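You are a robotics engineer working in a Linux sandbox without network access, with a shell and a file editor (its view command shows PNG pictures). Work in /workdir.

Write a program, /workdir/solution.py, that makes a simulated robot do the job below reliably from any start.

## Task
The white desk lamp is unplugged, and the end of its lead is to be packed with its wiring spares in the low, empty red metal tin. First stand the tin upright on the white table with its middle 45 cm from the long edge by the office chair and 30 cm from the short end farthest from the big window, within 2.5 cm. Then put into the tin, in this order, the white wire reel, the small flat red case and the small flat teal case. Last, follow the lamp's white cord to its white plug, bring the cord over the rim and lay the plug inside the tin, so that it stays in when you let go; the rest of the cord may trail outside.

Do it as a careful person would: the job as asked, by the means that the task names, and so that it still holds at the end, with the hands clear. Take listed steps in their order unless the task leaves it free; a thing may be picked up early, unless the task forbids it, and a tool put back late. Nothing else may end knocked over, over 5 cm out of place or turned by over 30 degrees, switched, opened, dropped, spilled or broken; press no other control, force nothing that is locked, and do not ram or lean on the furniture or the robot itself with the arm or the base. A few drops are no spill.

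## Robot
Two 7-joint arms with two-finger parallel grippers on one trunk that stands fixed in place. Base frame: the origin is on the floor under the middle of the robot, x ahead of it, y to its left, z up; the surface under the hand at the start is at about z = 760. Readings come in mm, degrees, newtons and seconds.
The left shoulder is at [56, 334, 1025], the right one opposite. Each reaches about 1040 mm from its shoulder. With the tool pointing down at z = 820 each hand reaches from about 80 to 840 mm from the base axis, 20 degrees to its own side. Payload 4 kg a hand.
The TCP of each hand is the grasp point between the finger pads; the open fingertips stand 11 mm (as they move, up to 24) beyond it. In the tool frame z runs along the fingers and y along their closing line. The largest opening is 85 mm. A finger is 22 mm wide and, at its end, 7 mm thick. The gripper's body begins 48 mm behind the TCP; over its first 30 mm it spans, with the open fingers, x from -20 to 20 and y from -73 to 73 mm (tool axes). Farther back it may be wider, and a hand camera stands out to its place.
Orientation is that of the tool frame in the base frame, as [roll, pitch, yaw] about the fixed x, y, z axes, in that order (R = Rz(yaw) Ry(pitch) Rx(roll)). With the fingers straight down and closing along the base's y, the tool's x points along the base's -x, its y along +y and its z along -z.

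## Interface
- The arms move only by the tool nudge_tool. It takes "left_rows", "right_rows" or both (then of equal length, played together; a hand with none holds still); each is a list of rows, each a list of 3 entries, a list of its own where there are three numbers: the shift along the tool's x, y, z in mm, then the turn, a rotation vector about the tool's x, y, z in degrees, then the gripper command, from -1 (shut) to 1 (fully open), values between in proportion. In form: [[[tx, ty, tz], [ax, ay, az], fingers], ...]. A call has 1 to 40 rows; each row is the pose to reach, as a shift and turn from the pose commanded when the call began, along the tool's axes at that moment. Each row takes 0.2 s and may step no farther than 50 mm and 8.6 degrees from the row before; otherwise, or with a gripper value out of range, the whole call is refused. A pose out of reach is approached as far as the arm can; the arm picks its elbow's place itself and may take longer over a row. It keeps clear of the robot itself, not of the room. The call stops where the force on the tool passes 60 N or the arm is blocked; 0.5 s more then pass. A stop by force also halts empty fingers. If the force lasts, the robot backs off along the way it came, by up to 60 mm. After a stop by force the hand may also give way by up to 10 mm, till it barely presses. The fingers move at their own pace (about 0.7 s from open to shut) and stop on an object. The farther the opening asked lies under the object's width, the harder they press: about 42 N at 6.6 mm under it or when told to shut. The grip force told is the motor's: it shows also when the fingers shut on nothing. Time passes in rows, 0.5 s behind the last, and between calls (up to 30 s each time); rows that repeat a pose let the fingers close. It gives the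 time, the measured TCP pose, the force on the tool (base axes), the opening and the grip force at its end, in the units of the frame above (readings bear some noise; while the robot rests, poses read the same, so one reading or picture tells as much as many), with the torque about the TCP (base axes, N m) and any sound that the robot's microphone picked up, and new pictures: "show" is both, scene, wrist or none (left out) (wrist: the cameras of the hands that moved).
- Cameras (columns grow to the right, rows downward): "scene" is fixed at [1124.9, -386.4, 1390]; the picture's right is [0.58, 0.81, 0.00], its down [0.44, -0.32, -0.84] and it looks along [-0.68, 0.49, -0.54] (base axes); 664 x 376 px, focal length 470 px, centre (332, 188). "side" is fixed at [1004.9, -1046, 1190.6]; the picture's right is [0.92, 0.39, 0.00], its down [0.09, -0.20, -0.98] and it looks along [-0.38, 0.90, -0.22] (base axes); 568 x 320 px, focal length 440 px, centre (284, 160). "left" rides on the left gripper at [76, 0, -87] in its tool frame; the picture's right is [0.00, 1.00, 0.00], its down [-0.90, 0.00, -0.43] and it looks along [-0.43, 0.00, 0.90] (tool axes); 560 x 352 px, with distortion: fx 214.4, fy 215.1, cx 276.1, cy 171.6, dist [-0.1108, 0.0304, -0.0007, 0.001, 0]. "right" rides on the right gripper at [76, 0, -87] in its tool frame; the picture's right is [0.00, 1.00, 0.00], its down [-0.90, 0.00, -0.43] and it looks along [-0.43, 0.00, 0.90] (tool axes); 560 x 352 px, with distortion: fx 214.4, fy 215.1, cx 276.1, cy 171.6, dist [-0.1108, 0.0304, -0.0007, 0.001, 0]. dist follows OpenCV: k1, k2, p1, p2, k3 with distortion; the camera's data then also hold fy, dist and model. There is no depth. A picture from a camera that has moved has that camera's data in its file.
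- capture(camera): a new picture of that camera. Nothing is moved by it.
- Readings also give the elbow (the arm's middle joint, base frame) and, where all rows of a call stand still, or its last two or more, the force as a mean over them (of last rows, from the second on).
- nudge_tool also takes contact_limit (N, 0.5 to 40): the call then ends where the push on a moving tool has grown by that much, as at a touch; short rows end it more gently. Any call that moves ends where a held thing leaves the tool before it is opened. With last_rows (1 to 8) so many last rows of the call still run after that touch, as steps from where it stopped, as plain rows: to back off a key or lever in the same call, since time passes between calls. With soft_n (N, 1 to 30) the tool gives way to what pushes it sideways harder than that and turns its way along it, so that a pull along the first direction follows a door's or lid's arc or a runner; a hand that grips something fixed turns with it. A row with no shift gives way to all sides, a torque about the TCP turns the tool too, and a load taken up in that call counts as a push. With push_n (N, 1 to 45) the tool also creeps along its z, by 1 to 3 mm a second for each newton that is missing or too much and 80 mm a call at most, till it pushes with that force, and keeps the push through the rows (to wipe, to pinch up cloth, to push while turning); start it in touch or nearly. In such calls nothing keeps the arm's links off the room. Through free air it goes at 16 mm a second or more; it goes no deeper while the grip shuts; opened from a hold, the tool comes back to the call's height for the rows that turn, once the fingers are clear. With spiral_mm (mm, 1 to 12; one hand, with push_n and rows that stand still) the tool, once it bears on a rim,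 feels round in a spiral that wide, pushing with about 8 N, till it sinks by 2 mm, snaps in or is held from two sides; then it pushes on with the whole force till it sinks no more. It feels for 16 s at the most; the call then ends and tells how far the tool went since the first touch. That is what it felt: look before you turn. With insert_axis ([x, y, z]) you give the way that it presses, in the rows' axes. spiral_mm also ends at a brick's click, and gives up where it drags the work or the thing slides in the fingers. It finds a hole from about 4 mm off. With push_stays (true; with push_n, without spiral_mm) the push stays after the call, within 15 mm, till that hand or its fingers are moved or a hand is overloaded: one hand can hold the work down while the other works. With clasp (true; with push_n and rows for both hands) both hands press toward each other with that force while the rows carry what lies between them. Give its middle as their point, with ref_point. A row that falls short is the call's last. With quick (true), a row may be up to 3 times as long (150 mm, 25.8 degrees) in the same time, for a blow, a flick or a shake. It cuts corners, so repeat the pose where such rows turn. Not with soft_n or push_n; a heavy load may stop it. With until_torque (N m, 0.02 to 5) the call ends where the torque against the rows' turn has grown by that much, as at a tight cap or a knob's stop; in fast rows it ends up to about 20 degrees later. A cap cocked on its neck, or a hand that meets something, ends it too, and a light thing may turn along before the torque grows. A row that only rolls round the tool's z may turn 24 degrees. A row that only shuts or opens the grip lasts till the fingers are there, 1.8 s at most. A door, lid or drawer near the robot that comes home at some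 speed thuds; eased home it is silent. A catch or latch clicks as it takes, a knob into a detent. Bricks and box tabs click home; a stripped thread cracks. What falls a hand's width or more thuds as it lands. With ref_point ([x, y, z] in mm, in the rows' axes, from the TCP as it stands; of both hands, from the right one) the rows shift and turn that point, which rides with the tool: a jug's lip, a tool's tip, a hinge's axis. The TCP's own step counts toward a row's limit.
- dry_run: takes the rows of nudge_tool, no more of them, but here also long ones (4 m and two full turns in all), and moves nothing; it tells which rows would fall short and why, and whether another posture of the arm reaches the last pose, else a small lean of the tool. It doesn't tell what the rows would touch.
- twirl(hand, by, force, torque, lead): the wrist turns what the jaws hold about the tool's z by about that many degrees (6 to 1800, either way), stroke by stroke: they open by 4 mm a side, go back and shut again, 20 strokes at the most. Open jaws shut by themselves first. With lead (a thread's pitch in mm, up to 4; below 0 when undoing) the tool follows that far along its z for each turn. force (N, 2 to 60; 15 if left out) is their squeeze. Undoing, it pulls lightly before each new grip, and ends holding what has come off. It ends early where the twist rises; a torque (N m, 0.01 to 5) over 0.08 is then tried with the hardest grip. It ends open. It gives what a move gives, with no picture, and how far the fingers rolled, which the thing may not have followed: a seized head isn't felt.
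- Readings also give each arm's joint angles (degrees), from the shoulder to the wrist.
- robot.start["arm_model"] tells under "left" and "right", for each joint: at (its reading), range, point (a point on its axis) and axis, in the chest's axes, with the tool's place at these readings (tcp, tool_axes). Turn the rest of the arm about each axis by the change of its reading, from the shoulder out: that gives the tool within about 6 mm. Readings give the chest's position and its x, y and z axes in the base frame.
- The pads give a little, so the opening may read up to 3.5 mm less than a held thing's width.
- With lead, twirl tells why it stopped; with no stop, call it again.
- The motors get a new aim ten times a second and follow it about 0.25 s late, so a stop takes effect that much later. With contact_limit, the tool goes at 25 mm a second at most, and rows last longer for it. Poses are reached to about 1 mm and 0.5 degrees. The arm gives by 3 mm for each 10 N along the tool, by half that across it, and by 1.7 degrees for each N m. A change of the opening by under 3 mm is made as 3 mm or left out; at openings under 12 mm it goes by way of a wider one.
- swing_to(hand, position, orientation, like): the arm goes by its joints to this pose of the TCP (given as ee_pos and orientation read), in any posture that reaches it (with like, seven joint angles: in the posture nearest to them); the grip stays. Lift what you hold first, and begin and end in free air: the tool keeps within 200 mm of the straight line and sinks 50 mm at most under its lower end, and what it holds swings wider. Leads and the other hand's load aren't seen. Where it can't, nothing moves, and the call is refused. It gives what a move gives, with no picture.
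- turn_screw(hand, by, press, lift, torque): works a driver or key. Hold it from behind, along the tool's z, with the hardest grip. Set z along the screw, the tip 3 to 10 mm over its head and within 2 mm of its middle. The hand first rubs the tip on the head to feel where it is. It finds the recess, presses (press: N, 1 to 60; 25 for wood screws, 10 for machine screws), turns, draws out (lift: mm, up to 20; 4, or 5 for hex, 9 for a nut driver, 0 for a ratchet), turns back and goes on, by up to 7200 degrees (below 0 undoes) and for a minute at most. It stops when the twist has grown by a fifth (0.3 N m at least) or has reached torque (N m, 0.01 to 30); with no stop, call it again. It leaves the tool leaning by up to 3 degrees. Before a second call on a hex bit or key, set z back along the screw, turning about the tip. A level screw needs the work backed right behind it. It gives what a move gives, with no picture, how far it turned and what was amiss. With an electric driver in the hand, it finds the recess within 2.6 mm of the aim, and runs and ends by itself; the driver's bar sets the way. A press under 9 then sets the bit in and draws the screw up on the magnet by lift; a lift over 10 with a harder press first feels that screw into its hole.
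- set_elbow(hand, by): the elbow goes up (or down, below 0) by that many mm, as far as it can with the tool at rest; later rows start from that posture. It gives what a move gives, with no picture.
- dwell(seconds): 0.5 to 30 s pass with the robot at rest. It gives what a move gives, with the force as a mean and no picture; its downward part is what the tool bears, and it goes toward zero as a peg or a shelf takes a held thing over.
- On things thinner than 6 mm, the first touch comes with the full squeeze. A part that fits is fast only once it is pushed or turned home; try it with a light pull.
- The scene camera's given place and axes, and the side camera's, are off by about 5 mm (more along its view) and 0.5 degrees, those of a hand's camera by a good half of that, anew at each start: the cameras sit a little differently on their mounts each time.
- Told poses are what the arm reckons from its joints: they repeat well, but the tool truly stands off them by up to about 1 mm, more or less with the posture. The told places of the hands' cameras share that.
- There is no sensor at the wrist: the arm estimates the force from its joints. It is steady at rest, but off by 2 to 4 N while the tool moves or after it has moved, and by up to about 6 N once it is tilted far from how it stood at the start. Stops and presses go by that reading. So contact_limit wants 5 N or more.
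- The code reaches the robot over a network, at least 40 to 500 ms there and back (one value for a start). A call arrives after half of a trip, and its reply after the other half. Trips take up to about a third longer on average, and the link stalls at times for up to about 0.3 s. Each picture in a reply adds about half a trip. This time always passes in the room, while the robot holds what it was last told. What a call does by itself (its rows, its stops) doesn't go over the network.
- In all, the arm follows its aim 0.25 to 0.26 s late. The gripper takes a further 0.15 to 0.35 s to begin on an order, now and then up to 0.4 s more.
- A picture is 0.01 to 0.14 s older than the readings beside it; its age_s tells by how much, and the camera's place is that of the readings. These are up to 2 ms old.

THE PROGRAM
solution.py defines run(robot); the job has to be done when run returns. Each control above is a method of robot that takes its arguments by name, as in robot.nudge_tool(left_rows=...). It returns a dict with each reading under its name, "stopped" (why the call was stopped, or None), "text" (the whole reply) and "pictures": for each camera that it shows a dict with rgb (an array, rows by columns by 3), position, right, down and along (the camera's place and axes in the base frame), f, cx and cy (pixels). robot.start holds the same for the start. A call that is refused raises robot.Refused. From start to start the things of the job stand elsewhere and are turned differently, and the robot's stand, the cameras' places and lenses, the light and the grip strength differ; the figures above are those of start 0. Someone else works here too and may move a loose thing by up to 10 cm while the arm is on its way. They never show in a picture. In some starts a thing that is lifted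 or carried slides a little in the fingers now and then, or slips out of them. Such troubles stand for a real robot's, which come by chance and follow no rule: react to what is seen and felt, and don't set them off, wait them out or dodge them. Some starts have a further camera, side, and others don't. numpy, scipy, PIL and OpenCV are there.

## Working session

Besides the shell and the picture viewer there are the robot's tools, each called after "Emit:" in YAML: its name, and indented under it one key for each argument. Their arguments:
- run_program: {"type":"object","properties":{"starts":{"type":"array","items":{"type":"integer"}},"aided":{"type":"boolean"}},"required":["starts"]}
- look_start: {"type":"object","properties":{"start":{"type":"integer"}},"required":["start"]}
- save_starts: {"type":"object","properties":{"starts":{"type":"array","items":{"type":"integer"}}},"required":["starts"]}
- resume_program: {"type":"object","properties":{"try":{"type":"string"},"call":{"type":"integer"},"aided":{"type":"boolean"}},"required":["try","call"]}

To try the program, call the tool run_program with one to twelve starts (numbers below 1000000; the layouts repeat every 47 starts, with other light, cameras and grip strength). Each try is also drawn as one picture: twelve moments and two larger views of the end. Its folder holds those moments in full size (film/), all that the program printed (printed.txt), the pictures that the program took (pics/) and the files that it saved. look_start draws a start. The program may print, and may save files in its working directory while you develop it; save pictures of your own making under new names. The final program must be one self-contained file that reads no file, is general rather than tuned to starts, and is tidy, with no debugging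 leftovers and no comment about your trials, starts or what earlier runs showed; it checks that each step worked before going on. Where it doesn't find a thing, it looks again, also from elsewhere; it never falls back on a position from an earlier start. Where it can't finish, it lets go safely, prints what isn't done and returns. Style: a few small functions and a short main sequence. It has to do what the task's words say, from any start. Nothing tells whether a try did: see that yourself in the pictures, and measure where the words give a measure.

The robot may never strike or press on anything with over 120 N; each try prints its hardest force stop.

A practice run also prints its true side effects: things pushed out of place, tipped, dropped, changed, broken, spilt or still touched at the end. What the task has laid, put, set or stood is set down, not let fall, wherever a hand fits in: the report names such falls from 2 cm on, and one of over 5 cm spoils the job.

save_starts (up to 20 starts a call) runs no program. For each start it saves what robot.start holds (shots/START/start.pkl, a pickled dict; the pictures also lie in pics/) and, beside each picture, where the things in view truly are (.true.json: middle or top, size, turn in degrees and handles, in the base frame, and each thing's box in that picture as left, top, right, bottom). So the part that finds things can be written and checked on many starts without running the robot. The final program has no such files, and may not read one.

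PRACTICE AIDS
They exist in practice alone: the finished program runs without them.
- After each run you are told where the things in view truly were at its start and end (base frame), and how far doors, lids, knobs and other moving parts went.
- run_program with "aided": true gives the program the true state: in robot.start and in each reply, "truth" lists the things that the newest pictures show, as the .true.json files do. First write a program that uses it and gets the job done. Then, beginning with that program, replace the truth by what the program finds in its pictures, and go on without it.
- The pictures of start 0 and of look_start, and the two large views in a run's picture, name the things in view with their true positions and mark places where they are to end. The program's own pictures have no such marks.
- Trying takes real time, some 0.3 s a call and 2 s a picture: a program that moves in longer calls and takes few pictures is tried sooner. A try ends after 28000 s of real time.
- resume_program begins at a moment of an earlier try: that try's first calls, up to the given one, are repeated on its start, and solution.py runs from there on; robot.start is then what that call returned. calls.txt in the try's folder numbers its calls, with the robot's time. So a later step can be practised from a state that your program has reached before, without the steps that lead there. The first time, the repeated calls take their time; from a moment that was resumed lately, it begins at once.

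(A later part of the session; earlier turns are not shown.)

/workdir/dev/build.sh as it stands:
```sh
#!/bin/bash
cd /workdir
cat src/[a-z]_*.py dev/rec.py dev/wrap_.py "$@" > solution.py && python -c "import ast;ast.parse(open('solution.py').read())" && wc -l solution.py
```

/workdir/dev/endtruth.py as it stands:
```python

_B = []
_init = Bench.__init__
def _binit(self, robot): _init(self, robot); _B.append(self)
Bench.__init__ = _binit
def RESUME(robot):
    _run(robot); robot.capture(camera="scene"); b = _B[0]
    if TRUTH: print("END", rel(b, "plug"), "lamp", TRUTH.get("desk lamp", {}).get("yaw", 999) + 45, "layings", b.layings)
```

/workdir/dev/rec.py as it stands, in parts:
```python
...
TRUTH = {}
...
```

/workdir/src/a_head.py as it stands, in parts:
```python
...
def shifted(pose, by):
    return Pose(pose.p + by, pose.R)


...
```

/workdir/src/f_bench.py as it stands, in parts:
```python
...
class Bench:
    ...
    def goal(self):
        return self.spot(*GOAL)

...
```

```bash
cd /workdir/dev; for r in 235 265; do sed -n '/>> lay_plug/,$p' ../runs/038_start$r/notes.txt | grep -E "stand_tin|tin-goal|TROUBLE" | grep -v "pic\|raise_elbow" | sed 's/in tin: reel.*plug/plug/' | cut -c1-150 | head -40; done
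```

```text
TROUBLE the plug left the fingers
   plug [-129, 35, 19] t63 tin-goal [-0.9  9.4] tilt 0
TROUBLE the plug doesn't lie down in the tin
   plug [-129, 35, 19] t63 tin-goal [-0.9  9.4] tilt 0
   plug [-21, 6, 52] t10 tin-goal [-4.9 17.4] tilt 0
>> stand_tin
269 g>stand_tin>take>travel>move>follow l t 589.7 [607.4, 142.5, 895.1] [-170.7, -14.6, -2.8] F [0.3, -1.2, 0.7] w 85.2 0.1 [59, 49, 61, 86, -37, 56, 
271 g>stand_tin>take>travel>move>follow l t 593.7 [721.3, 103.2, 894.8] [-170.6, -14.6, -2.3] F [0.3, -0.3, 0.7] w 85.2 0.0 [34, 55, 23, 52, -5, 65, -
273 attempt>g>stand_tin>take>grip l t 596.3 [721.5, 103.3, 895.3] [-170.7, -14.9, -2.3] F [-0.2, -0.3, 0.1] w 20.1 0.1 [34, 54, 23, 52, -5, 64, -19] 1
274 attempt>g>stand_tin>take>move>follow l t 597.5 [726.7, 105.9, 872.9] [-170.7, -14.8, -2.3] F [0.4, -1.5, -0.2] w 20.1 0.0 [33, 56, 22, 53, -5, 62,
275 attempt>g>stand_tin>take>feel>follow l t 600.2 [737.4, 111.4, 834.9] [-170.7, -14.9, -2.3] F [0.2, -2.4, 3.9] w 19.5 0.0 [32, 60, 22, 53, -6, 59, 
277 attempt>g>stand_tin>take>grip l t 602.6 [738.0, 112.1, 834.7] [-170.7, -15.1, -2.3] F [0.6, -0.7, 3.8] w 4.0 31.5 [32, 59, 22, 53, -6, 58, -19] 12
278 attempt>g>stand_tin>take>move>follow l t 604.2 [738.0, 112.3, 863.5] [-170.9, -15.0, -2.3] F [0.5, -0.8, -2.9] w 4.0 32.8 [32, 58, 22, 51, -5, 62,
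279 g>stand_tin>set_down>travel>move>follow l t 606.1 [624.1, 148.9, 864.3] [-170.7, -14.9, -2.7] F [3.5, -0.7, -1.4] w 4.0 32.6 [38, 42, 23, 85, -2, 
280 g>stand_tin>set_down>travel>move>follow l t 607.1 [627.9, 133.4, 857.5] [-170.4, -14.8, -2.3] F [2.5, -0.6, -0.9] w 4.0 31.8 [40, 44, 23, 82, -2, 
281 g>stand_tin>set_down>travel>move>follow l t 609.0 [739.9, 92.3, 857.7] [-171.1, -14.4, -1.9] F [0.6, -0.6, -2.3] w 4.0 32.7 [32, 60, 21, 47, -5, 6
282 attempt>g>stand_tin>set_down>feel>follow l t 611.2 [741.4, 91.3, 834.9] [-170.4, -15.0, -2.4] F [1.2, -0.6, -0.1] w 4.0 31.9 [33, 61, 21, 48, -4, 
283 attempt>g>stand_tin>set_down>let_go>grip l t 612.9 [741.3, 92.4, 835.0] [-170.4, -15.0, -2.4] F [1.0, -0.6, 1.2] w 22.0 0.4 [33, 61, 21, 49, -4, 6
284 g>stand_tin>set_down>let_go>move>follow l t 614.9 [726.3, 82.4, 887.6] [-170.4, -15.1, -2.4] F [0.9, -1.8, 0.2] w 22.0 0.0 [34, 57, 21, 48, -4, 66
   plug [-21, 3, 55] t22 tin-goal [-0.9 -0.6] tilt 0
   plug [-21, 3, 55] t22 tin-goal [-0.9 -0.6] tilt 0
   plug [-20, -8, 57] t80 tin-goal [13.2  6.8] tilt 0
>> stand_tin
180 stand_tin>take>unwind>travel>move>follow l t 385.8 [606.6, 167.5, 904.9] [179.7, -25.8, -16.6] F [-0.8, -0.5, -1.3] w 85.1 0.0 [-1, 31, -25, 103, 
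181 stand_tin>take>unwind>travel>move>follow l t 388.3 [431.2, 259.3, 1080.9] [179.9, -15.1, -0.3] F [1.0, -2.3, -0.8] w 85.1 0.1 [-67, 14, -94, 102, 
182 attempt>g>stand_tin>take>unwind>swing_home l t 398.5 [429.9, 259.3, 1080.4] [-179.9, -15.1, 0.1] F [1.4, -0.6, -0.7] w 85.1 0.0 [-9, -1, -22, 103,
183 g>stand_tin>take>travel>move>follow l t 402.0 [647.9, 108.3, 895.1] [-170.9, -14.8, -17.4] F [1.3, -1.5, 0.2] w 85.1 0.1 [16, 43, -19, 76, 32, 53,
184 g>stand_tin>take>travel>move>follow l t 403.7 [760.5, 64.1, 895.1] [-170.7, -14.6, -17.4] F [1.6, -0.3, -1.6] w 85.1 0.2 [20, 62, -18, 37, 29, 72,
186 attempt>g>stand_tin>take>grip l t 407.5 [760.3, 64.6, 894.8] [-170.6, -14.9, -17.4] F [2.0, -0.6, -1.4] w 19.9 0.1 [20, 61, -18, 38, 30, 71, -18] 
187 attempt>g>stand_tin>take>move>follow l t 408.7 [767.3, 66.6, 872.1] [-170.6, -14.7, -17.5] F [0.5, -1.0, -1.5] w 19.9 0.1 [20, 63, -18, 37, 30, 69
188 attempt>g>stand_tin>take>feel>follow l t 411.4 [780.7, 70.6, 833.8] [-170.6, -14.7, -17.4] F [0.4, -1.6, -0.7] w 19.9 0.1 [20, 67, -17, 35, 30, 67
190 attempt>g>stand_tin>take>grip l t 414.0 [780.7, 70.5, 833.6] [-170.8, -14.8, -17.4] F [0.4, -2.1, -0.4] w 5.5 37.0 [20, 67, -17, 36, 29, 67, -18] 
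191 attempt>g>stand_tin>take>move>follow l t 415.7 [780.5, 70.8, 863.3] [-170.8, -14.7, -17.4] F [1.8, -2.2, -1.5] w 5.5 36.2 [19, 66, -20, 33, 31, 71
192 g>stand_tin>set_down>travel>move>follow l t 417.5 [667.5, 112.2, 864.6] [-170.8, -14.8, -17.4] F [1.2, -1.5, -0.3] w 5.5 36.4 [16, 47, -18, 74, 32
193 g>stand_tin>set_down>travel>move>follow l t 419.2 [764.7, 62.4, 856.9] [-170.7, -14.6, -17.5] F [0.9, -1.0, -2.3] w 5.5 36.6 [20, 64, -18, 38, 30,
194 attempt>g>stand_tin>set_down>feel>follow l t 421.7 [765.9, 63.2, 833.5] [-170.7, -14.9, -17.4] F [0.5, -0.8, 0.4] w 5.5 36.8 [20, 65, -17, 41, 30,
195 attempt>g>stand_tin>set_down>let_go>grip l t 423.6 [765.1, 63.3, 833.4] [-170.7, -14.9, -17.4] F [0.8, -1.0, 0.2] w 23.9 0.0 [20, 65, -17, 41, 30,
196 g>stand_tin>set_down>let_go>move>follow l t 425.7 [749.2, 59.1, 885.7] [-170.7, -14.9, -17.4] F [1.1, -1.7, -1.1] w 23.9 0.1 [21, 60, -18, 42, 29,
   plug [-41, 85, 20] t90 tin-goal [-1.8 -0.2] tilt 0
   plug [-41, 85, 20] t90 tin-goal [-1.8 -0.2] tilt 0
   plug [-17, 4, 51] t104 tin-goal [-1.8  0.8] tilt 0
```

```bash
cd /workdir; cat > dev/forcemend.py <<'E'

_lay = lay_plug; _done = []
def lay_plug(bench):
    _lay(bench)
    if not _done:
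        _done.append(1); a = 997 * bench.left.reading["time_s"]
        old = bench.goal; bench.table = shifted(bench.table, bench.things["tin"].p - old + 24 * np.array([np.cos(a), np.sin(a), 0])); print("SHIFT", (bench.goal - old).round())
_R = RESUME
def RESUME(robot):
    _R(robot); print("tin-goal", (np.array(TRUTH["tin"]["centre"][:2]) - _B[0].goal[:2]).round(), "mendings", _B[0].mendings)
E
dev/build.sh dev/endtruth.py dev/forcemend.py
```

```text
1593 solution.py
```

Emit:
run_program:
  starts: [317,312,286,293,299,302,307,310]
  aided: true

```text
start 317: the program ran to its end; ended at 378 s after 221 calls; force stops 0; side effects: none; picture: runs/039_start317/film.png
truly, at the start (base frame, mm): scrap tin middle [662.0, -82.0, 790.0], turned -9.0 degrees; art table top top [1082.0, -474.0, 760.0], turned -45.0 degrees; wire reel middle [636.0, -373.0, 770.0], turned -33.0 degrees; clip case middle [567.0, -170.0, 767.0], turned 173.0 degrees; washer case middle [735.0, -269.0, 767.0], turned -90.0 degrees; desk lamp plug middle [975.0, 457.0, 781.0], turned 105.0 degrees
truly, at the end (base frame, mm): scrap tin middle [750.0, 54.0, 790.0], turned 9.0 degrees; wire reel middle [758.0, 42.0, 774.0], turned -118.0 degrees; clip case middle [758.0, 43.0, 791.0], turned -145.0 degrees; washer case middle [759.0, 41.0, 805.0], turned -144.0 degrees; desk lamp plug middle [749.0, 79.0, 817.0], turned 126.0 degrees
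truly, parts that move: desk lamp head turns from 0 (shut) to 70 (open) degrees: -0 at the start, -0 to -0 on the way, -0 at the end; desk lamp switch slides from 0 (shut) to 16 (open) mm: 0 at the start, 0 to 0 on the way, 0 at the end
SHIFT [ -6. -16.   0.]
The tin stands at its place, packed.
END plug [-22, 13, 57] t34 lamp 0.0 layings 1
tin-goal [ 5. -1.] mendings 1

start 312: the program ran to its end; ended at 390 s after 224 calls; force stops 0; side effects: none; picture: runs/039_start312/film.png
truly, at the start (base frame, mm): scrap tin middle [649.0, -5.0, 790.0], turned 105.0 degrees; art table top top [1117.0, -438.0, 760.0], turned -45.0 degrees; wire reel middle [657.0, -350.0, 770.0], turned 149.0 degrees; clip case middle [423.0, 34.0, 767.0], turned -28.0 degrees; washer case middle [835.0, -99.0, 767.0], turned -19.0 degrees; desk lamp plug middle [1017.0, 498.0, 779.0], turned -85.0 degrees
truly, at the end (base frame, mm): scrap tin middle [763.0, 124.0, 790.0], turned 99.0 degrees; wire reel middle [769.0, 110.0, 774.0], turned 41.0 degrees; clip case middle [768.0, 112.0, 791.0], turned 20.0 degrees; washer case middle [768.0, 108.0, 805.0], turned 20.0 degrees; desk lamp plug middle [776.0, 140.0, 815.0], turned 43.0 degrees
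truly, parts that move: desk lamp head turns from 0 (shut) to 70 (open) degrees: -0 at the start, -0 to -0 on the way, -0 at the end; desk lamp switch slides from 0 (shut) to 16 (open) mm: 0 at the start, 0 to 0 on the way, 0 at the end; stapler arm turns from 0 (shut) to 9 (open) degrees: -0 at the start, -0 to -0 on the way, -0 at the end
Trouble in standing the tin at its place: the tin left the fingers.
SHIFT [-22.  14.   0.]
The tin stands at its place, packed.
END plug [-5, 20, 55] t18 lamp 3.0 layings 1
tin-goal [5. 5.] mendings 1

start 286: the program ran to its end; ended at 338 s after 195 calls; force stops 0; side effects: none; picture: runs/039_start286/film.png
truly, at the start (base frame, mm): scrap tin middle [494.0, 43.0, 790.0], turned 76.0 degrees; art table top top [1082.0, -403.0, 760.0], turned -45.0 degrees; wire reel middle [330.0, -22.0, 770.0], turned 67.0 degrees; clip case middle [395.0, 121.0, 767.0], turned 49.0 degrees; washer case middle [612.0, -306.0, 767.0], turned 23.0 degrees; desk lamp plug middle [970.0, 527.0, 781.0], turned 53.0 degrees; thread spool middle [714.0, -318.0, 782.0], turned -45.0 degrees
truly, at the end (base frame, mm): scrap tin middle [778.0, 170.0, 790.0], turned 89.0 degrees; art table top top [1082.0, -403.0, 760.0], turned -45.0 degrees; wire reel middle [785.0, 159.0, 774.0], turned 71.0 degrees; clip case middle [786.0, 159.0, 791.0], turned 37.0 degrees; washer case middle [788.0, 158.0, 805.0], turned 38.0 degrees; desk lamp plug middle [770.0, 189.0, 812.0], turned 122.0 degrees
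truly, parts that move: desk lamp head turns from 0 (shut) to 70 (open) degrees: -0 at the start, -0 to -0 on the way, -0 at the end; desk lamp switch slides from 0 (shut) to 16 (open) mm: 0 at the start, 0 to 0 on the way, 0 at the end; stapler arm turns from 0 (shut) to 9 (open) degrees: -0 at the start, -0 to -0 on the way, -0 at the end
SHIFT [28. 23.  0.]
The tin stands at its place, packed.
END plug [-19, 7, 52] t11 lamp 0.0 layings 1
tin-goal [0. 1.] mendings 1

start 293: the program ran to its end; ended at 381 s after 215 calls; force stops 0; side effects: none; picture: runs/039_start293/film.png
truly, at the start (base frame, mm): scrap tin middle [520.0, 31.0, 790.0], turned 158.0 degrees; art table top top [1082.0, -403.0, 760.0], turned -45.0 degrees; wire reel middle [328.0, -3.0, 770.0], turned 134.0 degrees; clip case middle [492.0, -164.0, 767.0], turned -59.0 degrees; washer case middle [777.0, -194.0, 767.0], turned 50.0 degrees; desk lamp plug middle [773.0, 272.0, 781.0], turned 72.0 degrees; thread spool middle [714.0, -318.0, 782.0], turned -45.0 degrees
truly, at the end (base frame, mm): scrap tin middle [759.0, 127.0, 790.0], turned 177.0 degrees; art table top top [1082.0, -403.0, 760.0], turned -45.0 degrees; wire reel middle [768.0, 116.0, 774.0], turned 125.0 degrees; clip case middle [769.0, 118.0, 791.0], turned -133.0 degrees; washer case middle [770.0, 115.0, 805.0], turned 47.0 degrees; desk lamp plug middle [751.0, 142.0, 814.0], turned 87.0 degrees
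truly, parts that move: desk lamp head turns from 0 (shut) to 70 (open) degrees: -0 at the start, -0 to -0 on the way, -0 at the end; desk lamp switch slides from 0 (shut) to 16 (open) mm: 0 at the start, 0 to 0 on the way, 0 at the end; stapler arm turns from 0 (shut) to 9 (open) degrees: -0 at the start, -0 to -0 on the way, -0 at the end
SHIFT [ 11. -16.   0.]
The tin stands at its place, packed.
END plug [-17, 3, 54] t22 lamp 0.0 layings 1
tin-goal [-2.  1.] mendings 1

start 299: the program ran to its end; ended at 316 s after 181 calls; force stops 0; side effects: none; picture: runs/039_start299/film.png
truly, at the start (base frame, mm): scrap tin middle [862.0, 196.0, 790.0], turned -60.0 degrees; art table top top [1153.0, -403.0, 760.0], turned -45.0 degrees; wire reel middle [470.0, -80.0, 770.0], turned -121.0 degrees; clip case middle [578.0, -194.0, 767.0], turned -145.0 degrees; washer case middle [798.0, -188.0, 767.0], turned -7.0 degrees; desk lamp plug middle [748.0, 302.0, 780.0], turned 153.0 degrees
truly, at the end (base frame, mm): scrap tin middle [784.0, 120.0, 790.0], turned -20.0 degrees; art table top top [1153.0, -403.0, 760.0], turned -45.0 degrees; wire reel middle [797.0, 115.0, 774.0], turned -118.0 degrees; clip case middle [796.0, 115.0, 791.0], turned -113.0 degrees; washer case middle [799.0, 115.0, 806.0], turned 75.0 degrees; desk lamp plug middle [763.0, 128.0, 807.0], turned 166.0 degrees
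truly, parts that move: desk lamp head turns from 0 (shut) to 70 (open) degrees: -0 at the start, -0 to -0 on the way, -0 at the end; desk lamp switch slides from 0 (shut) to 16 (open) mm: 0 at the start, 0 to 0 on the way, 0 at the end
Trouble in putting the reel into the tin: the reel isn't as it was last seen.
Trouble in putting the reel into the tin: the reel isn't as it was last seen.
SHIFT [-37. -20.   0.]
The tin stands at its place, packed.
END plug [-19, -11, 47] t15 lamp 0.0 layings 1
tin-goal [-2. -1.] mendings 1

start 302: the program ran to its end; ended at 526 s after 266 calls; force stops 0; side effects: none; picture: runs/039_start302/film.png
truly, at the start (base frame, mm): scrap tin middle [547.0, 182.0, 790.0], turned -79.0 degrees; art table top top [1117.0, -438.0, 760.0], turned -45.0 degrees; wire reel middle [543.0, -165.0, 770.0], turned 0.0 degrees; clip case middle [359.0, 41.0, 767.0], turned 42.0 degrees; washer case middle [882.0, -150.0, 767.0], turned -26.0 degrees; desk lamp plug middle [1005.0, 493.0, 781.0], turned 170.0 degrees
truly, at the end (base frame, mm): scrap tin middle [775.0, 128.0, 790.0], turned -97.0 degrees; wire reel middle [779.0, 115.0, 774.0], turned -14.0 degrees; clip case middle [775.0, 116.0, 791.0], turned 11.0 degrees; washer case middle [774.0, 114.0, 805.0], turned -172.0 degrees; desk lamp plug middle [792.0, 141.0, 815.0], turned -151.0 degrees
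truly, parts that move: desk lamp head turns from 0 (shut) to 70 (open) degrees: -0 at the start, -0 to -0 on the way, -0 at the end; desk lamp switch slides from 0 (shut) to 16 (open) mm: 0 at the start, 0 to 0 on the way, 0 at the end; stapler arm turns from 0 (shut) to 9 (open) degrees: -0 at the start, -0 to -0 on the way, -0 at the end
Trouble in putting the red case into the tin: the red case left the fingers.
Trouble in laying the plug into the tin: the plug doesn't lie down in the tin.
Trouble in laying the plug into the tin: the plug left the fingers.
SHIFT [-17.  11.   0.]
Trouble in laying the plug into the tin: the plug left the fingers.
The tin stands at its place, packed.
END plug [0, 21, 55] t20 lamp 0.0 layings 1
tin-goal [ 6. 11.] mendings 1

start 307: the program ran to its end; ended at 377 s after 199 calls; force stops 0; side effects: none; picture: runs/039_start307/film.png
truly, at the start (base frame, mm): scrap tin middle [585.0, 170.0, 790.0], turned -61.0 degrees; art table top top [1153.0, -474.0, 760.0], turned -45.0 degrees; wire reel middle [825.0, -76.0, 770.0], turned -70.0 degrees; clip case middle [571.0, -8.0, 767.0], turned -93.0 degrees; washer case middle [897.0, -250.0, 767.0], turned -42.0 degrees; desk lamp plug middle [934.0, 5.0, 780.0], turned 36.0 degrees
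truly, at the end (base frame, mm): scrap tin middle [811.0, 96.0, 790.0], turned -78.0 degrees; wire reel middle [815.0, 85.0, 774.0], turned -113.0 degrees; clip case middle [815.0, 84.0, 791.0], turned -163.0 degrees; washer case middle [815.0, 81.0, 805.0], turned -164.0 degrees; desk lamp plug middle [823.0, 111.0, 816.0], turned 34.0 degrees
truly, parts that move: desk lamp head turns from 0 (shut) to 70 (open) degrees: -0 at the start, -0 to -0 on the way, -0 at the end; desk lamp switch slides from 0 (shut) to 16 (open) mm: 0 at the start, 0 to 0 on the way, 0 at the end; stapler arm turns from 0 (shut) to 9 (open) degrees: -0 at the start, -0 to -0 on the way, -0 at the end
SHIFT [-11.  23.   0.]
The tin stands at its place, packed.
END plug [-5, 19, 56] t16 lamp 0.0 layings 1
tin-goal [4. 4.] mendings 1

start 310: the program ran to its end; ended at 367 s after 201 calls; force stops 0; side effects: none; picture: runs/039_start310/film.png
truly, at the start (base frame, mm): scrap tin middle [513.0, 191.0, 790.0], turned -43.0 degrees; art table top top [1082.0, -474.0, 760.0], turned -45.0 degrees; wire reel middle [513.0, -185.0, 770.0], turned 156.0 degrees; clip case middle [556.0, 57.0, 767.0], turned -54.0 degrees; washer case middle [533.0, -264.0, 767.0], turned -122.0 degrees; desk lamp plug middle [667.0, 190.0, 781.0], turned 63.0 degrees
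truly, at the end (base frame, mm): scrap tin middle [731.0, 88.0, 790.0], turned -43.0 degrees; wire reel middle [738.0, 80.0, 774.0], turned 154.0 degrees; clip case middle [738.0, 80.0, 791.0], turned -139.0 degrees; washer case middle [742.0, 76.0, 805.0], turned -141.0 degrees; desk lamp plug middle [715.0, 97.0, 810.0], turned 54.0 degrees
truly, parts that move: desk lamp head turns from 0 (shut) to 70 (open) degrees: -0 at the start, -0 to -0 on the way, -0 at the end; desk lamp switch slides from 0 (shut) to 16 (open) mm: 0 at the start, 0 to 0 on the way, 0 at the end
SHIFT [-18.  16.   0.]
The tin stands at its place, packed.
END plug [-17, -8, 50] t16 lamp 0.0 layings 1
tin-goal [-3.  0.] mendings 1
```

```bash
cd /workdir; cat dev/final.sh; cp -r src dev/bak/src_039; bash dev/final.sh; wc solution.py; awk 'length>120' solution.py | wc -l; grep -n "note\|DEV" solution.py
```

```text
#!/bin/bash
cd /workdir
cat src/[a-z]_*.py | grep -vE '^\s*note\(|# DEV$' > solution.py && python -c "import ast;ast.parse(open('solution.py').read())" && wc -l solution.py
1490 solution.py
 1490  9764 73879 solution.py
0
832:        """Look for the thing all over the table in the view, and note its pose if it is there."""
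841:        """Check that the thing, of which that share should show, lies as last seen; note its pose more exactly."""
1015:    """Look into the tin from above and note where it stands; gives the view."""
1048:    """Look closely round the place from three sides, and note the plug's pose and its cord if it is there."""
1075:    """Look into the tin from two sides and from above; note the plug's pose and its cord if it is in it or on it."""
```

```bash
cd /workdir; sed -n 1,520p solution.py
```

```text
"""Stand the red tin at its place, pack the reel and the two cases into it and lay the lamp's plug in.

The table and the things are found in the hand cameras' pictures, by fitting their outlines. Each step is checked
by sight and by the grip's width; one that fails raises Trouble and is tried anew from a fresh look.
Lengths are in mm and angles in degrees; poses are in the base frame unless another one is named.
"""
from collections import Counter, namedtuple
from copy import copy
from functools import partial
from itertools import product

import cv2
import numpy as np
from scipy import ndimage
from scipy.spatial.transform import Rotation

TABLE = 760.0
UP = np.array([0.0, 0.0, 1.0])
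SHOULDER = {"left": np.array([58.0, 334.0, 1025.0]), "right": np.array([58.0, -334.0, 1025.0])}
HOME = {"left": np.array([430.0, 260.0, 1080.0]), "right": np.array([340.0, -440.0, 1100.0])}
UPPER_ARM, FOREARM, HAND = 421.0, 314.0, 309.5
CAMERA, CAMERA_TILT = np.array([76.0, 0.0, -87.0]), 25.5
Pose = namedtuple("Pose", "p R")


class Trouble(Exception):
    """A step went wrong; looking again and trying anew may mend it."""


# ---------------------------------------------------------------- geometry

def unit(v):
    return v / (np.linalg.norm(v, axis=-1, keepdims=True) + 1e-9)


def turn(axes, *angles):
    """The rotation by the angles about the axes; arrays of angles give arrays of rotations."""
    angles = np.stack(np.broadcast_arrays(*angles), -1)
    turns = Rotation.from_euler(axes, angles.reshape(-1, len(axes)), degrees=True)
    return turns.as_matrix().reshape(*angles.shape[:-1], 3, 3)


def wrap(angle):
    return (angle + 180) % 360 - 180


def heading_of(v):
    return np.degrees(np.arctan2(v[..., 1], v[..., 0]))


def apart(a, b):
    return float(np.hypot(a[0] - b[0], a[1] - b[1]))


def attitude(heading, tilt, lean=0.0):
    """The tool pointing down, tilted towards the heading and leant sideways, its camera ahead."""
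    return turn("ZXY", heading, lean, 180 - tilt) @ turn("z", 180)


def compose(a, b):
    return Pose(a.p + (a.R @ b.p[..., None])[..., 0], a.R @ b.R)


def inverse(a):
    return Pose(-a.R.T @ a.p, a.R.T)


def shifted(pose, by):
    return Pose(pose.p + by, pose.R)


def backed(pose, by):
    """The tool's pose drawn back along its fingers."""
    return shifted(pose, -by * pose.R[..., 2])


def upright(place, yaw):
    return Pose(np.array(place, float), turn("z", yaw))


def batch(poses):
    """Many poses as one, with arrays for its parts."""
    return Pose(*map(np.array, zip(*poses)))


def angle_between(a, b):
    return np.degrees(np.arccos(np.clip(((a.R * b.R).sum((-1, -2)) - 1) / 2, -1, 1)))


def between(a, b, step, angle):
    """Poses on the straight way from a to b, the last one being b."""
    spin = Rotation.from_matrix(a.R.T @ b.R).as_rotvec()
    count = int(max(np.linalg.norm(b.p - a.p) / step, np.degrees(np.linalg.norm(spin)) / angle)) + 1
    shares = np.arange(1, count + 1) / count
    turns = Rotation.from_rotvec(shares[:, None] * spin).as_matrix()
    return [Pose(a.p + (b.p - a.p) * s, a.R @ R) for s, R in zip(shares, turns)]


def path(start, goals, step, angle):
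    poses = [start]
    for goal in goals:
        poses += between(poses[-1], goal, step, angle)
    return poses[1:]

# ---------------------------------------------------------------- pictures

class View:
    """A hand camera's picture, as maps of brightness, red and teal in which the hand itself is blanked."""

    def __init__(self, picture, tool, opening, offset=np.zeros(3)):
        self.picture, self.tool = picture, tool
        self.eye = np.array(picture["position"]) + tool.R @ offset
        self.axes = np.array([picture["right"], picture["down"], picture["along"]])
        self.focal = np.array([picture["f"], picture.get("fy", picture["f"])])
        self.centre = np.array([picture["cx"], picture["cy"]])
        rgb = cv2.GaussianBlur(picture["rgb"].astype(np.float32), (0, 0), 0.7) + 8
        pale = rgb[(rgb.min(2) > 0.72 * rgb.max(2)) & (rgb.min(2) > 90) & (rgb.max(2) < 250)]
        tint = np.median(pale / pale.mean(1, keepdims=True), axis=0) if len(pale) else np.float32([1, 1, 1])
        red, green, blue = np.log(rgb / tint).transpose(2, 0, 1)
        self.hidden = self.hand_pixels(opening)
        self.grey = np.minimum(np.minimum(red, green), blue)
        self.maps = {"grey": self.grey,
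                     "red": np.clip(red - np.maximum(green, blue) - np.abs(green - blue) / 2, 0, 0.7),
                     "teal": np.clip(np.minimum(green, blue) - red, 0, 0.5)}
        self.maps["pale"] = np.where(self.maps["red"] + self.maps["teal"] < 0.25, self.grey, np.float32(np.nan))
        self.hide(self.hidden)

    def hide(self, pixels):
        self.hidden = self.hidden | pixels
        self.maps = {name: np.where(self.hidden, np.float32(np.nan), image) for name, image in self.maps.items()}

    def without(self, tone, points):
        """A map in which the body spanned by the points is blanked."""
        image = self.maps[tone].copy()
        cv2.fillConvexPoly(image, self.hull(points), np.nan)
        return image

    def hull(self, points):
        return cv2.convexHull(np.clip(self.project(points), -3000, 3000).astype(np.int32))

    def bend(self, x, y):
        k1, k2, p1, p2, k3 = self.picture["dist"]
        r = x * x + y * y
        gain = 1 + r * (k1 + r * (k2 + r * k3))
        return x * gain + 2 * p1 * x * y + p2 * (r + 2 * x * x), y * gain + 2 * p2 * x * y + p1 * (r + 2 * y * y)

    def project(self, points):
        local = (points - self.eye) @ self.axes.T
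        depth = np.maximum(local[..., 2], 1.0)
        return np.stack(self.bend(local[..., 0] / depth, local[..., 1] / depth), -1) * self.focal + self.centre

    def on_plane(self, pixels, height):
        """Where the pixels' rays meet a level plane (behind the camera for rays that rise)."""
        seen = (pixels - self.centre) / self.focal
        true = seen
        for _ in range(20):
            true = true + seen - np.stack(self.bend(true[..., 0], true[..., 1]), -1)
        rays = true @ self.axes[:2] + self.axes[2]
        return self.eye + rays * (height - self.eye[2]) / rays[..., 2:]

    def hand_pixels(self, opening):
        tip, half = fingertip(opening), opening / 2
        pad = [(x, half + y, tip + z) for x in (-12.5, 12.5)
               for y, z in [(-1.5, 1.5), (9, 1.5), (12, -18), (12, -40), (-1.5, -40)]]
        link = [(x, y, z) for x in (-16, 18)
                for y, z in [(half - 5, tip - 43), (half + 26, tip - 46), (62, -76), (8, -76)]]
        palm = [(x, y, z) for x in (-30, 28) for y in (-30, 30) for z in (-58, -76)]
        mask = np.zeros(self.picture["rgb"].shape[:2], np.uint8)
        for part, jaw in product((pad, link, palm), (-1, 1)):
            cv2.fillConvexPoly(mask, self.hull(self.tool.p + np.array(part) * [1, jaw, 1] @ self.tool.R.T), 1)
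        return mask > 0

    def millimetres(self, point):
        """The size of a pixel at a point."""
        return np.linalg.norm(point - self.eye) / self.focal[0]


def sample(image, pixels):
    """The image's values at the pixels; NaN outside it."""
    flat = np.clip(pixels.reshape(-1, 2), -9, 9999).astype(np.float32)
    grid = np.pad(flat, [(0, 1024 - len(flat) % 1024), (0, 0)]).reshape(-1, 1024, 2)
    values = cv2.remap(image, grid, None, cv2.INTER_LINEAR, borderValue=np.nan)
    return values.ravel()[:len(flat)].reshape(pixels.shape[:-1])


def contrast(view, image, points, normals, gap):
    """By how much the image is higher just inside the edge points than just outside."""
    return sample(image, view.project(points - gap * normals)) - sample(image, view.project(points + gap * normals))


def refine(score, C, R, spread, shifts, spins, rounds=9, keep=1):
    """Improve a batch of poses by random steps that shrink; gives the best ones first."""
    random = np.random.default_rng(0)
    for size in np.geomspace(spread, 0.5, rounds):
        steps = size * random.random((len(C), 24, 1)) * (np.arange(24) > 0)[:, None]
        moves = steps * random.normal(size=(len(C), 24, len(shifts))) @ shifts
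        twists = 0.05 * steps * random.normal(size=(len(C), 24, len(spins))) @ spins
        C = (C[:, None] + moves).reshape(-1, 3)
        R = Rotation.from_rotvec(twists.reshape(-1, 3)).as_matrix() @ np.repeat(R, 24, axis=0)
        scores = score(C, R, size).reshape(-1, 24)
        order = np.argsort(-scores.max(1))[:max(keep, int(0.7 * len(scores)))]
        best = order * 24 + scores.argmax(1)[order]
        C, R, scores = C[best], R[best], scores.ravel()[best]
    return C, R, scores


# ---------------------------------------------------------------- finding the tin, the reel and the cases

def circle(radius, height, count, sense=1.0):
    """Edge points and their outward normals, as rows of six."""
    angles = np.linspace(0, 2 * np.pi, count, endpoint=False)
    out = np.c_[np.cos(angles), np.sin(angles), 0 * angles]
    return np.c_[radius * out + height * UP, sense * out]


def line(start, end, normal, count):
    return np.c_[np.linspace(start, end, count), np.tile(normal, (count, 1))]


REEL_EDGES = np.r_[circle(7.3, 20, 20, -1), circle(23.8, 20, 24)]
CASE_EDGES = np.concatenate(
    [line((17.5, -21, 7), (17.5, 21, 7), (1, 0, 0), 10), line((-3.2, -18, 14), (-3.2, 18, 14), (-1, 0, 0), 8)]
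    + [line((-1, 23.4 * side, 7), (15, 23.4 * side, 7), (0, side, 0), 5) for side in (-1, 1)]
    + [line((-14, 20 * side, 14), (-6, 20 * side, 14), (0, -side, 0), 3) for side in (-1, 1)]
    + [line((-14, 23.6 * side, 7), (-6, 23.6 * side, 7), (0, side, 0), 3) for side in (-1, 1)])

# The map in which a thing shows, its spot there (radii of a disc and a ring, and which is brighter), its edges,
# its half sizes, the rounding of its corners, its width in the jaws and the score from which a fit is trusted.
Kind = namedtuple("Kind", "tone spot edges half rounding width sure")
KINDS = {
    "tin": Kind("red", (42, 64, 80, 1), circle(49.5, 60, 48), (50, 50, 30), 50, 6, 0.6),
    "reel": Kind("pale", (6, 11, 21, -1), REEL_EDGES, (24, 24, 10), 24, 48, 0.8),
    "red case": Kind("red", (12, 34, 42, 1), CASE_EDGES, (19, 25, 7), 2, 50, 0.63),
    "teal case": Kind("teal", (12, 34, 42, 1), CASE_EDGES, (19, 25, 7), 2, 50, 0.56),
    "plug": Kind("grey", None, None, (22, 22, 22), 10, 36, 1.35),
}
SPARES = ("reel", "red case", "teal case")


def spots(view, image, spot, height, table, area, count):
    """The places on the table where a disc stands out most from the ring round it."""
    u, v = np.meshgrid(np.arange(-40, area[0] + 40, 2.0), np.arange(-40, area[1] + 40, 2.0))
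    points = table.p + np.stack([u, v, 0 * u + height], -1) @ table.R.T
    plan = sample(image, view.project(points))
    behind = view.eye + (points - view.eye) * (view.eye[2] - TABLE) / (view.eye[2] - TABLE - height)
    known = np.isfinite(plan) & (((behind - table.p) @ table.R)[..., :2].min(-1) > 4)
    disc, inner, outer, sense = spot
    radius = 2 * np.hypot(*np.mgrid[-(outer // 2):outer // 2 + 1, -(outer // 2):outer // 2 + 1])
    means = []
    for part in (radius <= disc, (radius >= inner) & (radius <= outer)):
        kernel = np.float32(part / part.sum())
        share = cv2.filter2D(np.float32(known), -1, kernel, borderType=cv2.BORDER_CONSTANT)
        total = cv2.filter2D(np.where(known, plan, np.float32(0)), -1, kernel, borderType=cv2.BORDER_CONSTANT)
        means.append(np.where(share > 0.4, total / np.maximum(share, 0.4), np.nan))
    response = np.nan_to_num(sense * (means[0] - means[1])) * (u > 0) * (v > 0) * (u < area[0]) * (v < area[1])
    peaks = (response == ndimage.maximum_filter(response, 15)) & (response > 0.03)
    return points[peaks][np.argsort(-response[peaks])[:count]] - height * UP


def edge_score(view, image, edges):
    def score(C, R, size):
        points = C[:, None] + edges[:, :3] @ R.transpose(0, 2, 1)
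        normals = edges[:, 3:] @ R.transpose(0, 2, 1)
        steps = contrast(view, image, points, normals, max(size, 1.3 * view.millimetres(C[0])))
        marks = np.sign(steps) * np.log1p(np.abs(steps) / 0.06) / 2
        return np.nansum(marks, 1) / np.maximum(np.isfinite(marks).sum(1), 0.6 * len(edges))
    return score


def fit(view, image, name, places, spread=6.0):
    """The pose near one of the places in which the thing's edges suit the picture best, and how well."""
    yaws = range(0, 360, 30) if "case" in name else [0]
    C = np.repeat(places, len(yaws), axis=0)
    R = np.array([turn("z", yaw) for yaw in yaws] * len(places))
    if "case" in name:
        C = C - 6 * R[:, :, 0]
    C, R, scores = refine(edge_score(view, image, KINDS[name].edges), C, R, spread, np.eye(3)[:2], UP[None], keep=3)
    return Pose(C[0], R[0] if "case" in name else np.eye(3)), scores[0]


def camera_offset(view, opening):
    """How far the hand's camera truly sits from its told place (tool axes), judged by the outline of the fingertips."""
    tip, half = fingertip(opening) - 1, opening / 2 + 0.7
    edges = np.concatenate([line((11, half + 1, tip), (11, half + 6, tip), (0, 0, 1), 4),
                            line((8, half, tip), (-6, half, tip), (0, -1, 0), 4),
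                            line((-11, half, tip - 3), (-11, half, tip - 30), (-1, 0, 0), 4),
                            line((11, half + 7, tip - 2), (11, half + 7, tip - 12), (0, 1, 0), 4)])
    edges = np.r_[edges, edges * [1, -1, 1, 1, -1, 1]]

    def score(C, R, size):
        points = C[:, None] + edges[:, :3] @ view.tool.R.T
        steps = contrast(view, -view.grey, points, edges[:, 3:] @ view.tool.R.T, max(size, 0.8))
        return np.sqrt(np.clip(np.nan_to_num(steps), 0, 0.8)).mean(1)

    C = view.tool.p + np.array(list(product(np.arange(-8, 8.1, 1.6), repeat=3)))
    C = C[np.argsort(-score(C, None, 1.2))[:12]]
    C, _, scores = refine(score, C, np.tile(np.eye(3), (12, 1, 1)), 1.2, np.eye(3), np.zeros((1, 3)))
    return (view.tool.p - C[0]) @ view.tool.R, scores[0]

# ---------------------------------------------------------------- finding the plug

PLUG_HALF, PLUG_BEVEL = np.array([19.8, 17.7, 12.0]), 5.5
PLUG_CORE = PLUG_HALF - PLUG_BEVEL
PLUG_BALLS = np.array([(*(corner * PLUG_CORE), PLUG_BEVEL) for corner in product((-1, 1), repeat=3)]
                      + [(0, 9.5, -29, 2), (0, -9.5, -29, 2), (30, 0, 2.5, 4), (45, 0, 2.5, 2)])


def cordless(view, place):
    """The brightness map with bright lines as thin as the cord wiped out."""
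    size = 2 * int(4 / view.millimetres(place) + 0.5) + 1
    image = cv2.morphologyEx(view.grey, cv2.MORPH_OPEN, cv2.getStructuringElement(cv2.MORPH_ELLIPSE, (size, size)))
    return np.where(view.hidden, np.float32(np.nan), cv2.GaussianBlur(image, (0, 0), 0.6))


def box_outline(C, R, eye):
    """The six edges that bound the plug's body as seen from the eye: middles, half lengths, normals and shares."""
    sight, axes = unit(C - eye)[:, None], R.transpose(0, 2, 1)
    normals = unit(np.cross(axes, sight))
    normals = np.concatenate([normals, -normals], 1)
    middles = C[:, None] + (np.sign(np.round(normals @ R, 4)) * PLUG_CORE) @ axes + PLUG_BEVEL * normals
    reach = np.tile(axes * PLUG_CORE[:, None], (1, 2, 1))
    lengths = np.linalg.norm(np.cross(reach, sight), axis=-1)
    return middles, reach, normals, lengths / lengths.sum(1, keepdims=True)


def edge_marks(view, image, middles, reach, normals, gap, count, darker):
    """How clearly straight edges show, a brighter inside counting for more than a darker one."""
    def mark(step):
        return np.log1p(np.minimum(np.abs(step), 0.25) / 0.03) * np.where(step.T > 0, 1, darker).T

    centre = view.project(middles)
    along, across = view.project(middles + reach) - centre, view.project(middles + gap * normals) - centre
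    pixels = centre[:, :, None] + along[:, :, None] * np.linspace(-0.9, 0.9, count)[:, None]
    steps = np.nan_to_num(sample(image, pixels - across[:, :, None]) - sample(image, pixels + across[:, :, None]))
    return (mark(steps).mean(2) + mark(steps.mean(2))) / 2


def pin_marks(view, C, R, gap):
    """How clearly the two pins show as thin lines, where the plug's body doesn't hide them."""
    points = np.array(list(product([0], (-9.5, 9.5), (-18, -23, -28))))
    eye = (view.eye - C)[:, None] @ R
    through = points + eye * (-PLUG_HALF[2] - points[:, 2:]) / np.maximum(eye[..., 2:], 1)
    shown = np.clip((np.abs(through) - PLUG_HALF)[..., :2].max(-1) / 3, 0, 1)
    middles = C[:, None] + points @ R.transpose(0, 2, 1)
    across = (3 + gap) * unit(np.cross(R[:, :, 2], C - view.eye))[:, None]
    left, middle, right = (sample(view.maps["grey"], view.project(middles + side * across)) for side in (-1, 0, 1))
    ridge = np.maximum(np.minimum(left, right) - middle, 0.5 * (middle - np.maximum(left, right)))
    return (np.nan_to_num(np.log1p(np.clip(ridge, 0, 0.2) / 0.03) - 0.4) * shown).mean(1)


def sleeve_marks(view, C, R, gap):
    """How clearly the cord's sleeve shows: bright against the table, but also shaded in front of the plug."""
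    sight, sleeve = unit(C - view.eye), R[:, :, 0]
    away, normals = (sleeve * sight).sum(1), unit(np.cross(sleeve, sight))[:, None] * [[1], [-1]]
    middles = (C + 28 * sleeve + 2.5 * R[:, :, 2])[:, None] + 4.4 * normals
    darker = np.where(away < -0.7, 0.7, -0.3)
    marks = edge_marks(view, view.maps["grey"], middles, 5 * sleeve[:, None], normals, gap, 3, darker)
    return ((marks.mean(1) + marks.min(1)) / 2 - 0.4) * np.clip(2.2 * (0.75 - away), 0, 1)


def plug_score(views, place):
    """A score for poses of the plug (x towards its cord, pins along -z), by its outline, sleeve and pins."""
    bodies = [cordless(view, place) for view in views]

    def score(C, R, size):
        total = 0
        for view, body in zip(views, bodies):
            gap = 1.3 * view.millimetres(place) * max(1, size / 1.5)
            middles, reach, normals, shares = box_outline(C, R, view.eye)
            outline = (edge_marks(view, body, middles, reach, normals, gap, 5, 0.5) * shares).sum(1)
            total = total + outline + 0.22 * sleeve_marks(view, C, R, gap) + 0.4 * pin_marks(view, C, R, gap)
        return total / len(views)
    return score


def plug_middle(plugs):
    """The middle of the whole plug, its pins included."""
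    return plugs.p - 9.5 * plugs.R[..., 2]


def plug_foot(C, R):
    """The height of the plug's lowest point over the table."""
    return (C[:, 2:] + R[:, 2] @ PLUG_BALLS[:, :3].T - PLUG_BALLS[:, 3]).min(1) - TABLE


def resting(C, R):
    """A bonus for poses in which the plug can lie on the table, most likely on its pins."""
    foot = plug_foot(C, R)
    askew = 0.3 * np.minimum(np.abs(R[:, 2, 1]), 0.25) + 0.12 * (R[:, 2, 2] < -0.2) + np.maximum(-R[:, 2, 0] - 0.55, 0)
    return 0.08 - 0.03 * np.maximum(-foot - 2, 0) - 0.015 * np.maximum(foot - 2, 0) - askew


def fit_plug(views, place, bonus=resting):
    """The pose of the plug near the place, and how well it suits the pictures."""
    looks, random, on_table = plug_score(views, place), np.random.default_rng(0), bonus is resting

    def score(C, R, size):
        return looks(C, R, size) + bonus(C, R)

    angles = random.uniform(-1, 1, (8000, 3)) * [180, 50, 120]
    angles[:4000 * on_table, 2] = 0
    R = Rotation.from_euler("ZYX", angles, degrees=True).as_matrix()
    C = place + 8 * random.normal(size=(8000, 3))
    C[:, 2] -= on_table * plug_foot(C, R)
    best = np.argsort(-score(C, R, 4.5))[:200]
    C, R, _ = refine(score, C[best], R[best], 4, np.eye(3), np.eye(3), 10, 12)
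    C, R = np.repeat(C[:8], 8, 0), (R[:8, None] @ Rotation.create_group("D4").as_matrix()).reshape(-1, 3, 3)
    C, R, scores = refine(score, C, R, 2, np.eye(3), np.eye(3), 12, 24)
    return Pose(C[0], R[0]), scores[0]


def spot_plug(views, places, count):
    """The likeliest plugs round the given places on the table, as (pose, score), the best one first."""
    C = np.repeat(places + 28 * UP, 4, axis=0)
    R = np.tile([turn("z", yaw) for yaw in (0, 22, 45, 67)], (len(places), 1, 1))
    found = []
    for view in views:
        middles, reach, normals, shares = box_outline(C, R, view.eye)
        marks = edge_marks(view, cordless(view, places.mean(0)), middles, reach, normals, 5.0, 3, 0.25)
        scores = (np.sqrt(marks) * shares).sum(1)
        for _ in range(count):
            place = C[scores.argmax()]
            scores = np.where(np.linalg.norm(C - place, axis=1) < 35, -1, scores)
            showing = [other for other in views if np.isfinite(sample(other.maps["grey"], other.project(place)))]
            if showing and all(apart(place, pose.p) > 20 for pose, _ in found):
                found.append(fit_plug(showing, place))
    return sorted(found, key=lambda plug: -plug[1])


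def whitened(view, tin):
    """The view with its brightness in shares of the table's round the tin, so that only white things show edges."""
    level = np.nanmedian(sample(view.maps["grey"], view.project(tin.p + circle(75, 0, 40)[:, :3])))
    view = copy(view)
    view.grey = np.float32(0.3 * np.clip(np.exp(view.grey - level), 0.2, 1.3))
    view.maps = {"grey": view.grey}
    view.hide(view.hidden)
    return view


def whiteness(view, C, R):
    """For each pose of the plug, how much of its body is white in the whitened view."""
    points = C[:, None] + np.array(list(product((-13, 0, 13), (-11, 0, 11), (-5, 7)))) @ R.transpose(0, 2, 1)
    return np.clip(np.nan_to_num(sample(view.grey, view.project(points)) - 0.15) / 0.06, 0, 1).mean(1)


def fit_plug_at_tin(views, tin):
    """The pose of the plug in or on the tin, or None; its whole body has to be white, as a case's label is too."""
    def bonus(C, R):
        return np.mean([whiteness(view, C, R) for view in views], axis=0) - 1 + 0.1 * R[:, 2, 2]

    views = [whitened(view, tin) for view in views]
    fits = [fit_plug(views, tin.p + tin.R @ place, bonus) for place in [(-22, 0, 52), (-10, 0, 70), (20, 0, 70)]]
    pose, score = max(fits, key=lambda found: found[1])
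    return pose if score > 1.1 and whiteness(views[-1], *batch([pose])) > 0.6 else None


def plug_distance(plug, points):
    """Signed distance of points from the plug's body."""
    q = np.abs((points - plug.p) @ plug.R) - PLUG_CORE
    return np.linalg.norm(np.maximum(q, 0), axis=-1) - PLUG_BEVEL


def cord_marks(view, points, along):
    """By how much a line that runs this way through the points is brighter than both its sides."""
    def brightness(aside):
        return np.mean([sample(view.maps["grey"], view.project(points + aside + on * along)) for on in (-3, 0, 3)], 0)

    across = unit(np.cross(along, points - view.eye))
    left, right = (np.fmin(brightness(3.2 * side * across), brightness(4.6 * side * across)) for side in (-1, 1))
    return brightness(0) - np.maximum(left, right)


def cord_points(views, plug):
    """Points round the plug, 3 mm apart, that look like its cord in all the views."""
    points = np.random.default_rng(0).uniform([-85, -85, TABLE - plug.p[2]], [85, 85, 100], (250000, 3)) + plug.p
    points = points[plug_distance(plug, points) > 5]
    for view in views:
        pixels, white = view.project(points), sample(view.grey, view.project(plug.p))
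        ridges = sample(cv2.dilate(view.grey - cordless(view, plug.p), None), pixels)
        points = points[(ridges > 0.02) & (sample(view.grey, pixels) > white - 0.45)]
    ways = unit(np.array(list(product((-1.0, 0.0, 1.0), repeat=3))[:13]))
    marks = np.nan_to_num([np.min([cord_marks(view, points, way) for view in views], 0) for way in ways])
    return 3 * np.unique(np.round(points[marks.max(0) > 0.03] / 3), axis=0)

# ---------------------------------------------------------------- the hand's shape and the room it needs

def fingertip(opening):
    """How far the fingertips stand beyond the TCP."""
    return np.sqrt(57.5 ** 2 - (opening / 2 - 5.7) ** 2) - 33.1


def hand_balls(opening):
    """Balls (x, y, z, radius in the tool frame) that fill the fingers, the gripper, its camera and the wrist."""
    tip, half = fingertip(opening), opening / 2
    finger = [(half + out, tip - back, r) for out, back, r in
              [(3.5, 3.5, 3.5), (3.5, 12, 3.5), (4, 21, 4), (5, 30, 5), (9, 39, 6), (17, 45, 7), (25, 51, 7)]]
    finger += [((half + 85) / 2, (tip - 126) / 2, 8), (60, -78, 10)]
    balls = [(side * max(11 - r, 8 * (r > 5)), jaw * y, z, r)
             for (y, z, r), jaw, side in product(finger, (-1, 1), (-1, 1))]
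    balls += [(0, 0, z, r) for z, r in [(-105, 40), (-140, 44), (-180, 47), (-225, 47), (-270, 47), (-310, 52)]]
    balls += [(0, 20, -70, 21), (0, -20, -70, 21), (82, 0, -100, 28), (-48, 0, -125, 28),
              (55, 20, -180, 35), (55, -20, -180, 35)]
    return np.array(balls, float)


Block = namedtuple("Block", "pose half rounding hollow", defaults=[False])


def distance_to(block, points):
    """Signed distance of points from an upright block with rounded corners; a hollow one is only its wall."""
    x, y, z = np.moveaxis(np.abs((points - block.pose.p) @ block.pose.R) - block.half, -1, 0)
    x, y = x + block.rounding, y + block.rounding
    side = np.hypot(np.maximum(x, 0), np.maximum(y, 0)) + np.minimum(np.maximum(x, y), 0) - block.rounding
    if block.hollow:
        side = np.abs(side + 2.5) - 2.5
    return np.hypot(np.maximum(side, 0), np.maximum(z, 0)) + np.minimum(np.maximum(side, z), 0)


def clearance(poses, balls, blocks):
    """For each pose, the least gap (up to 30 mm) between the balls and the blocks, and that to the table."""
```

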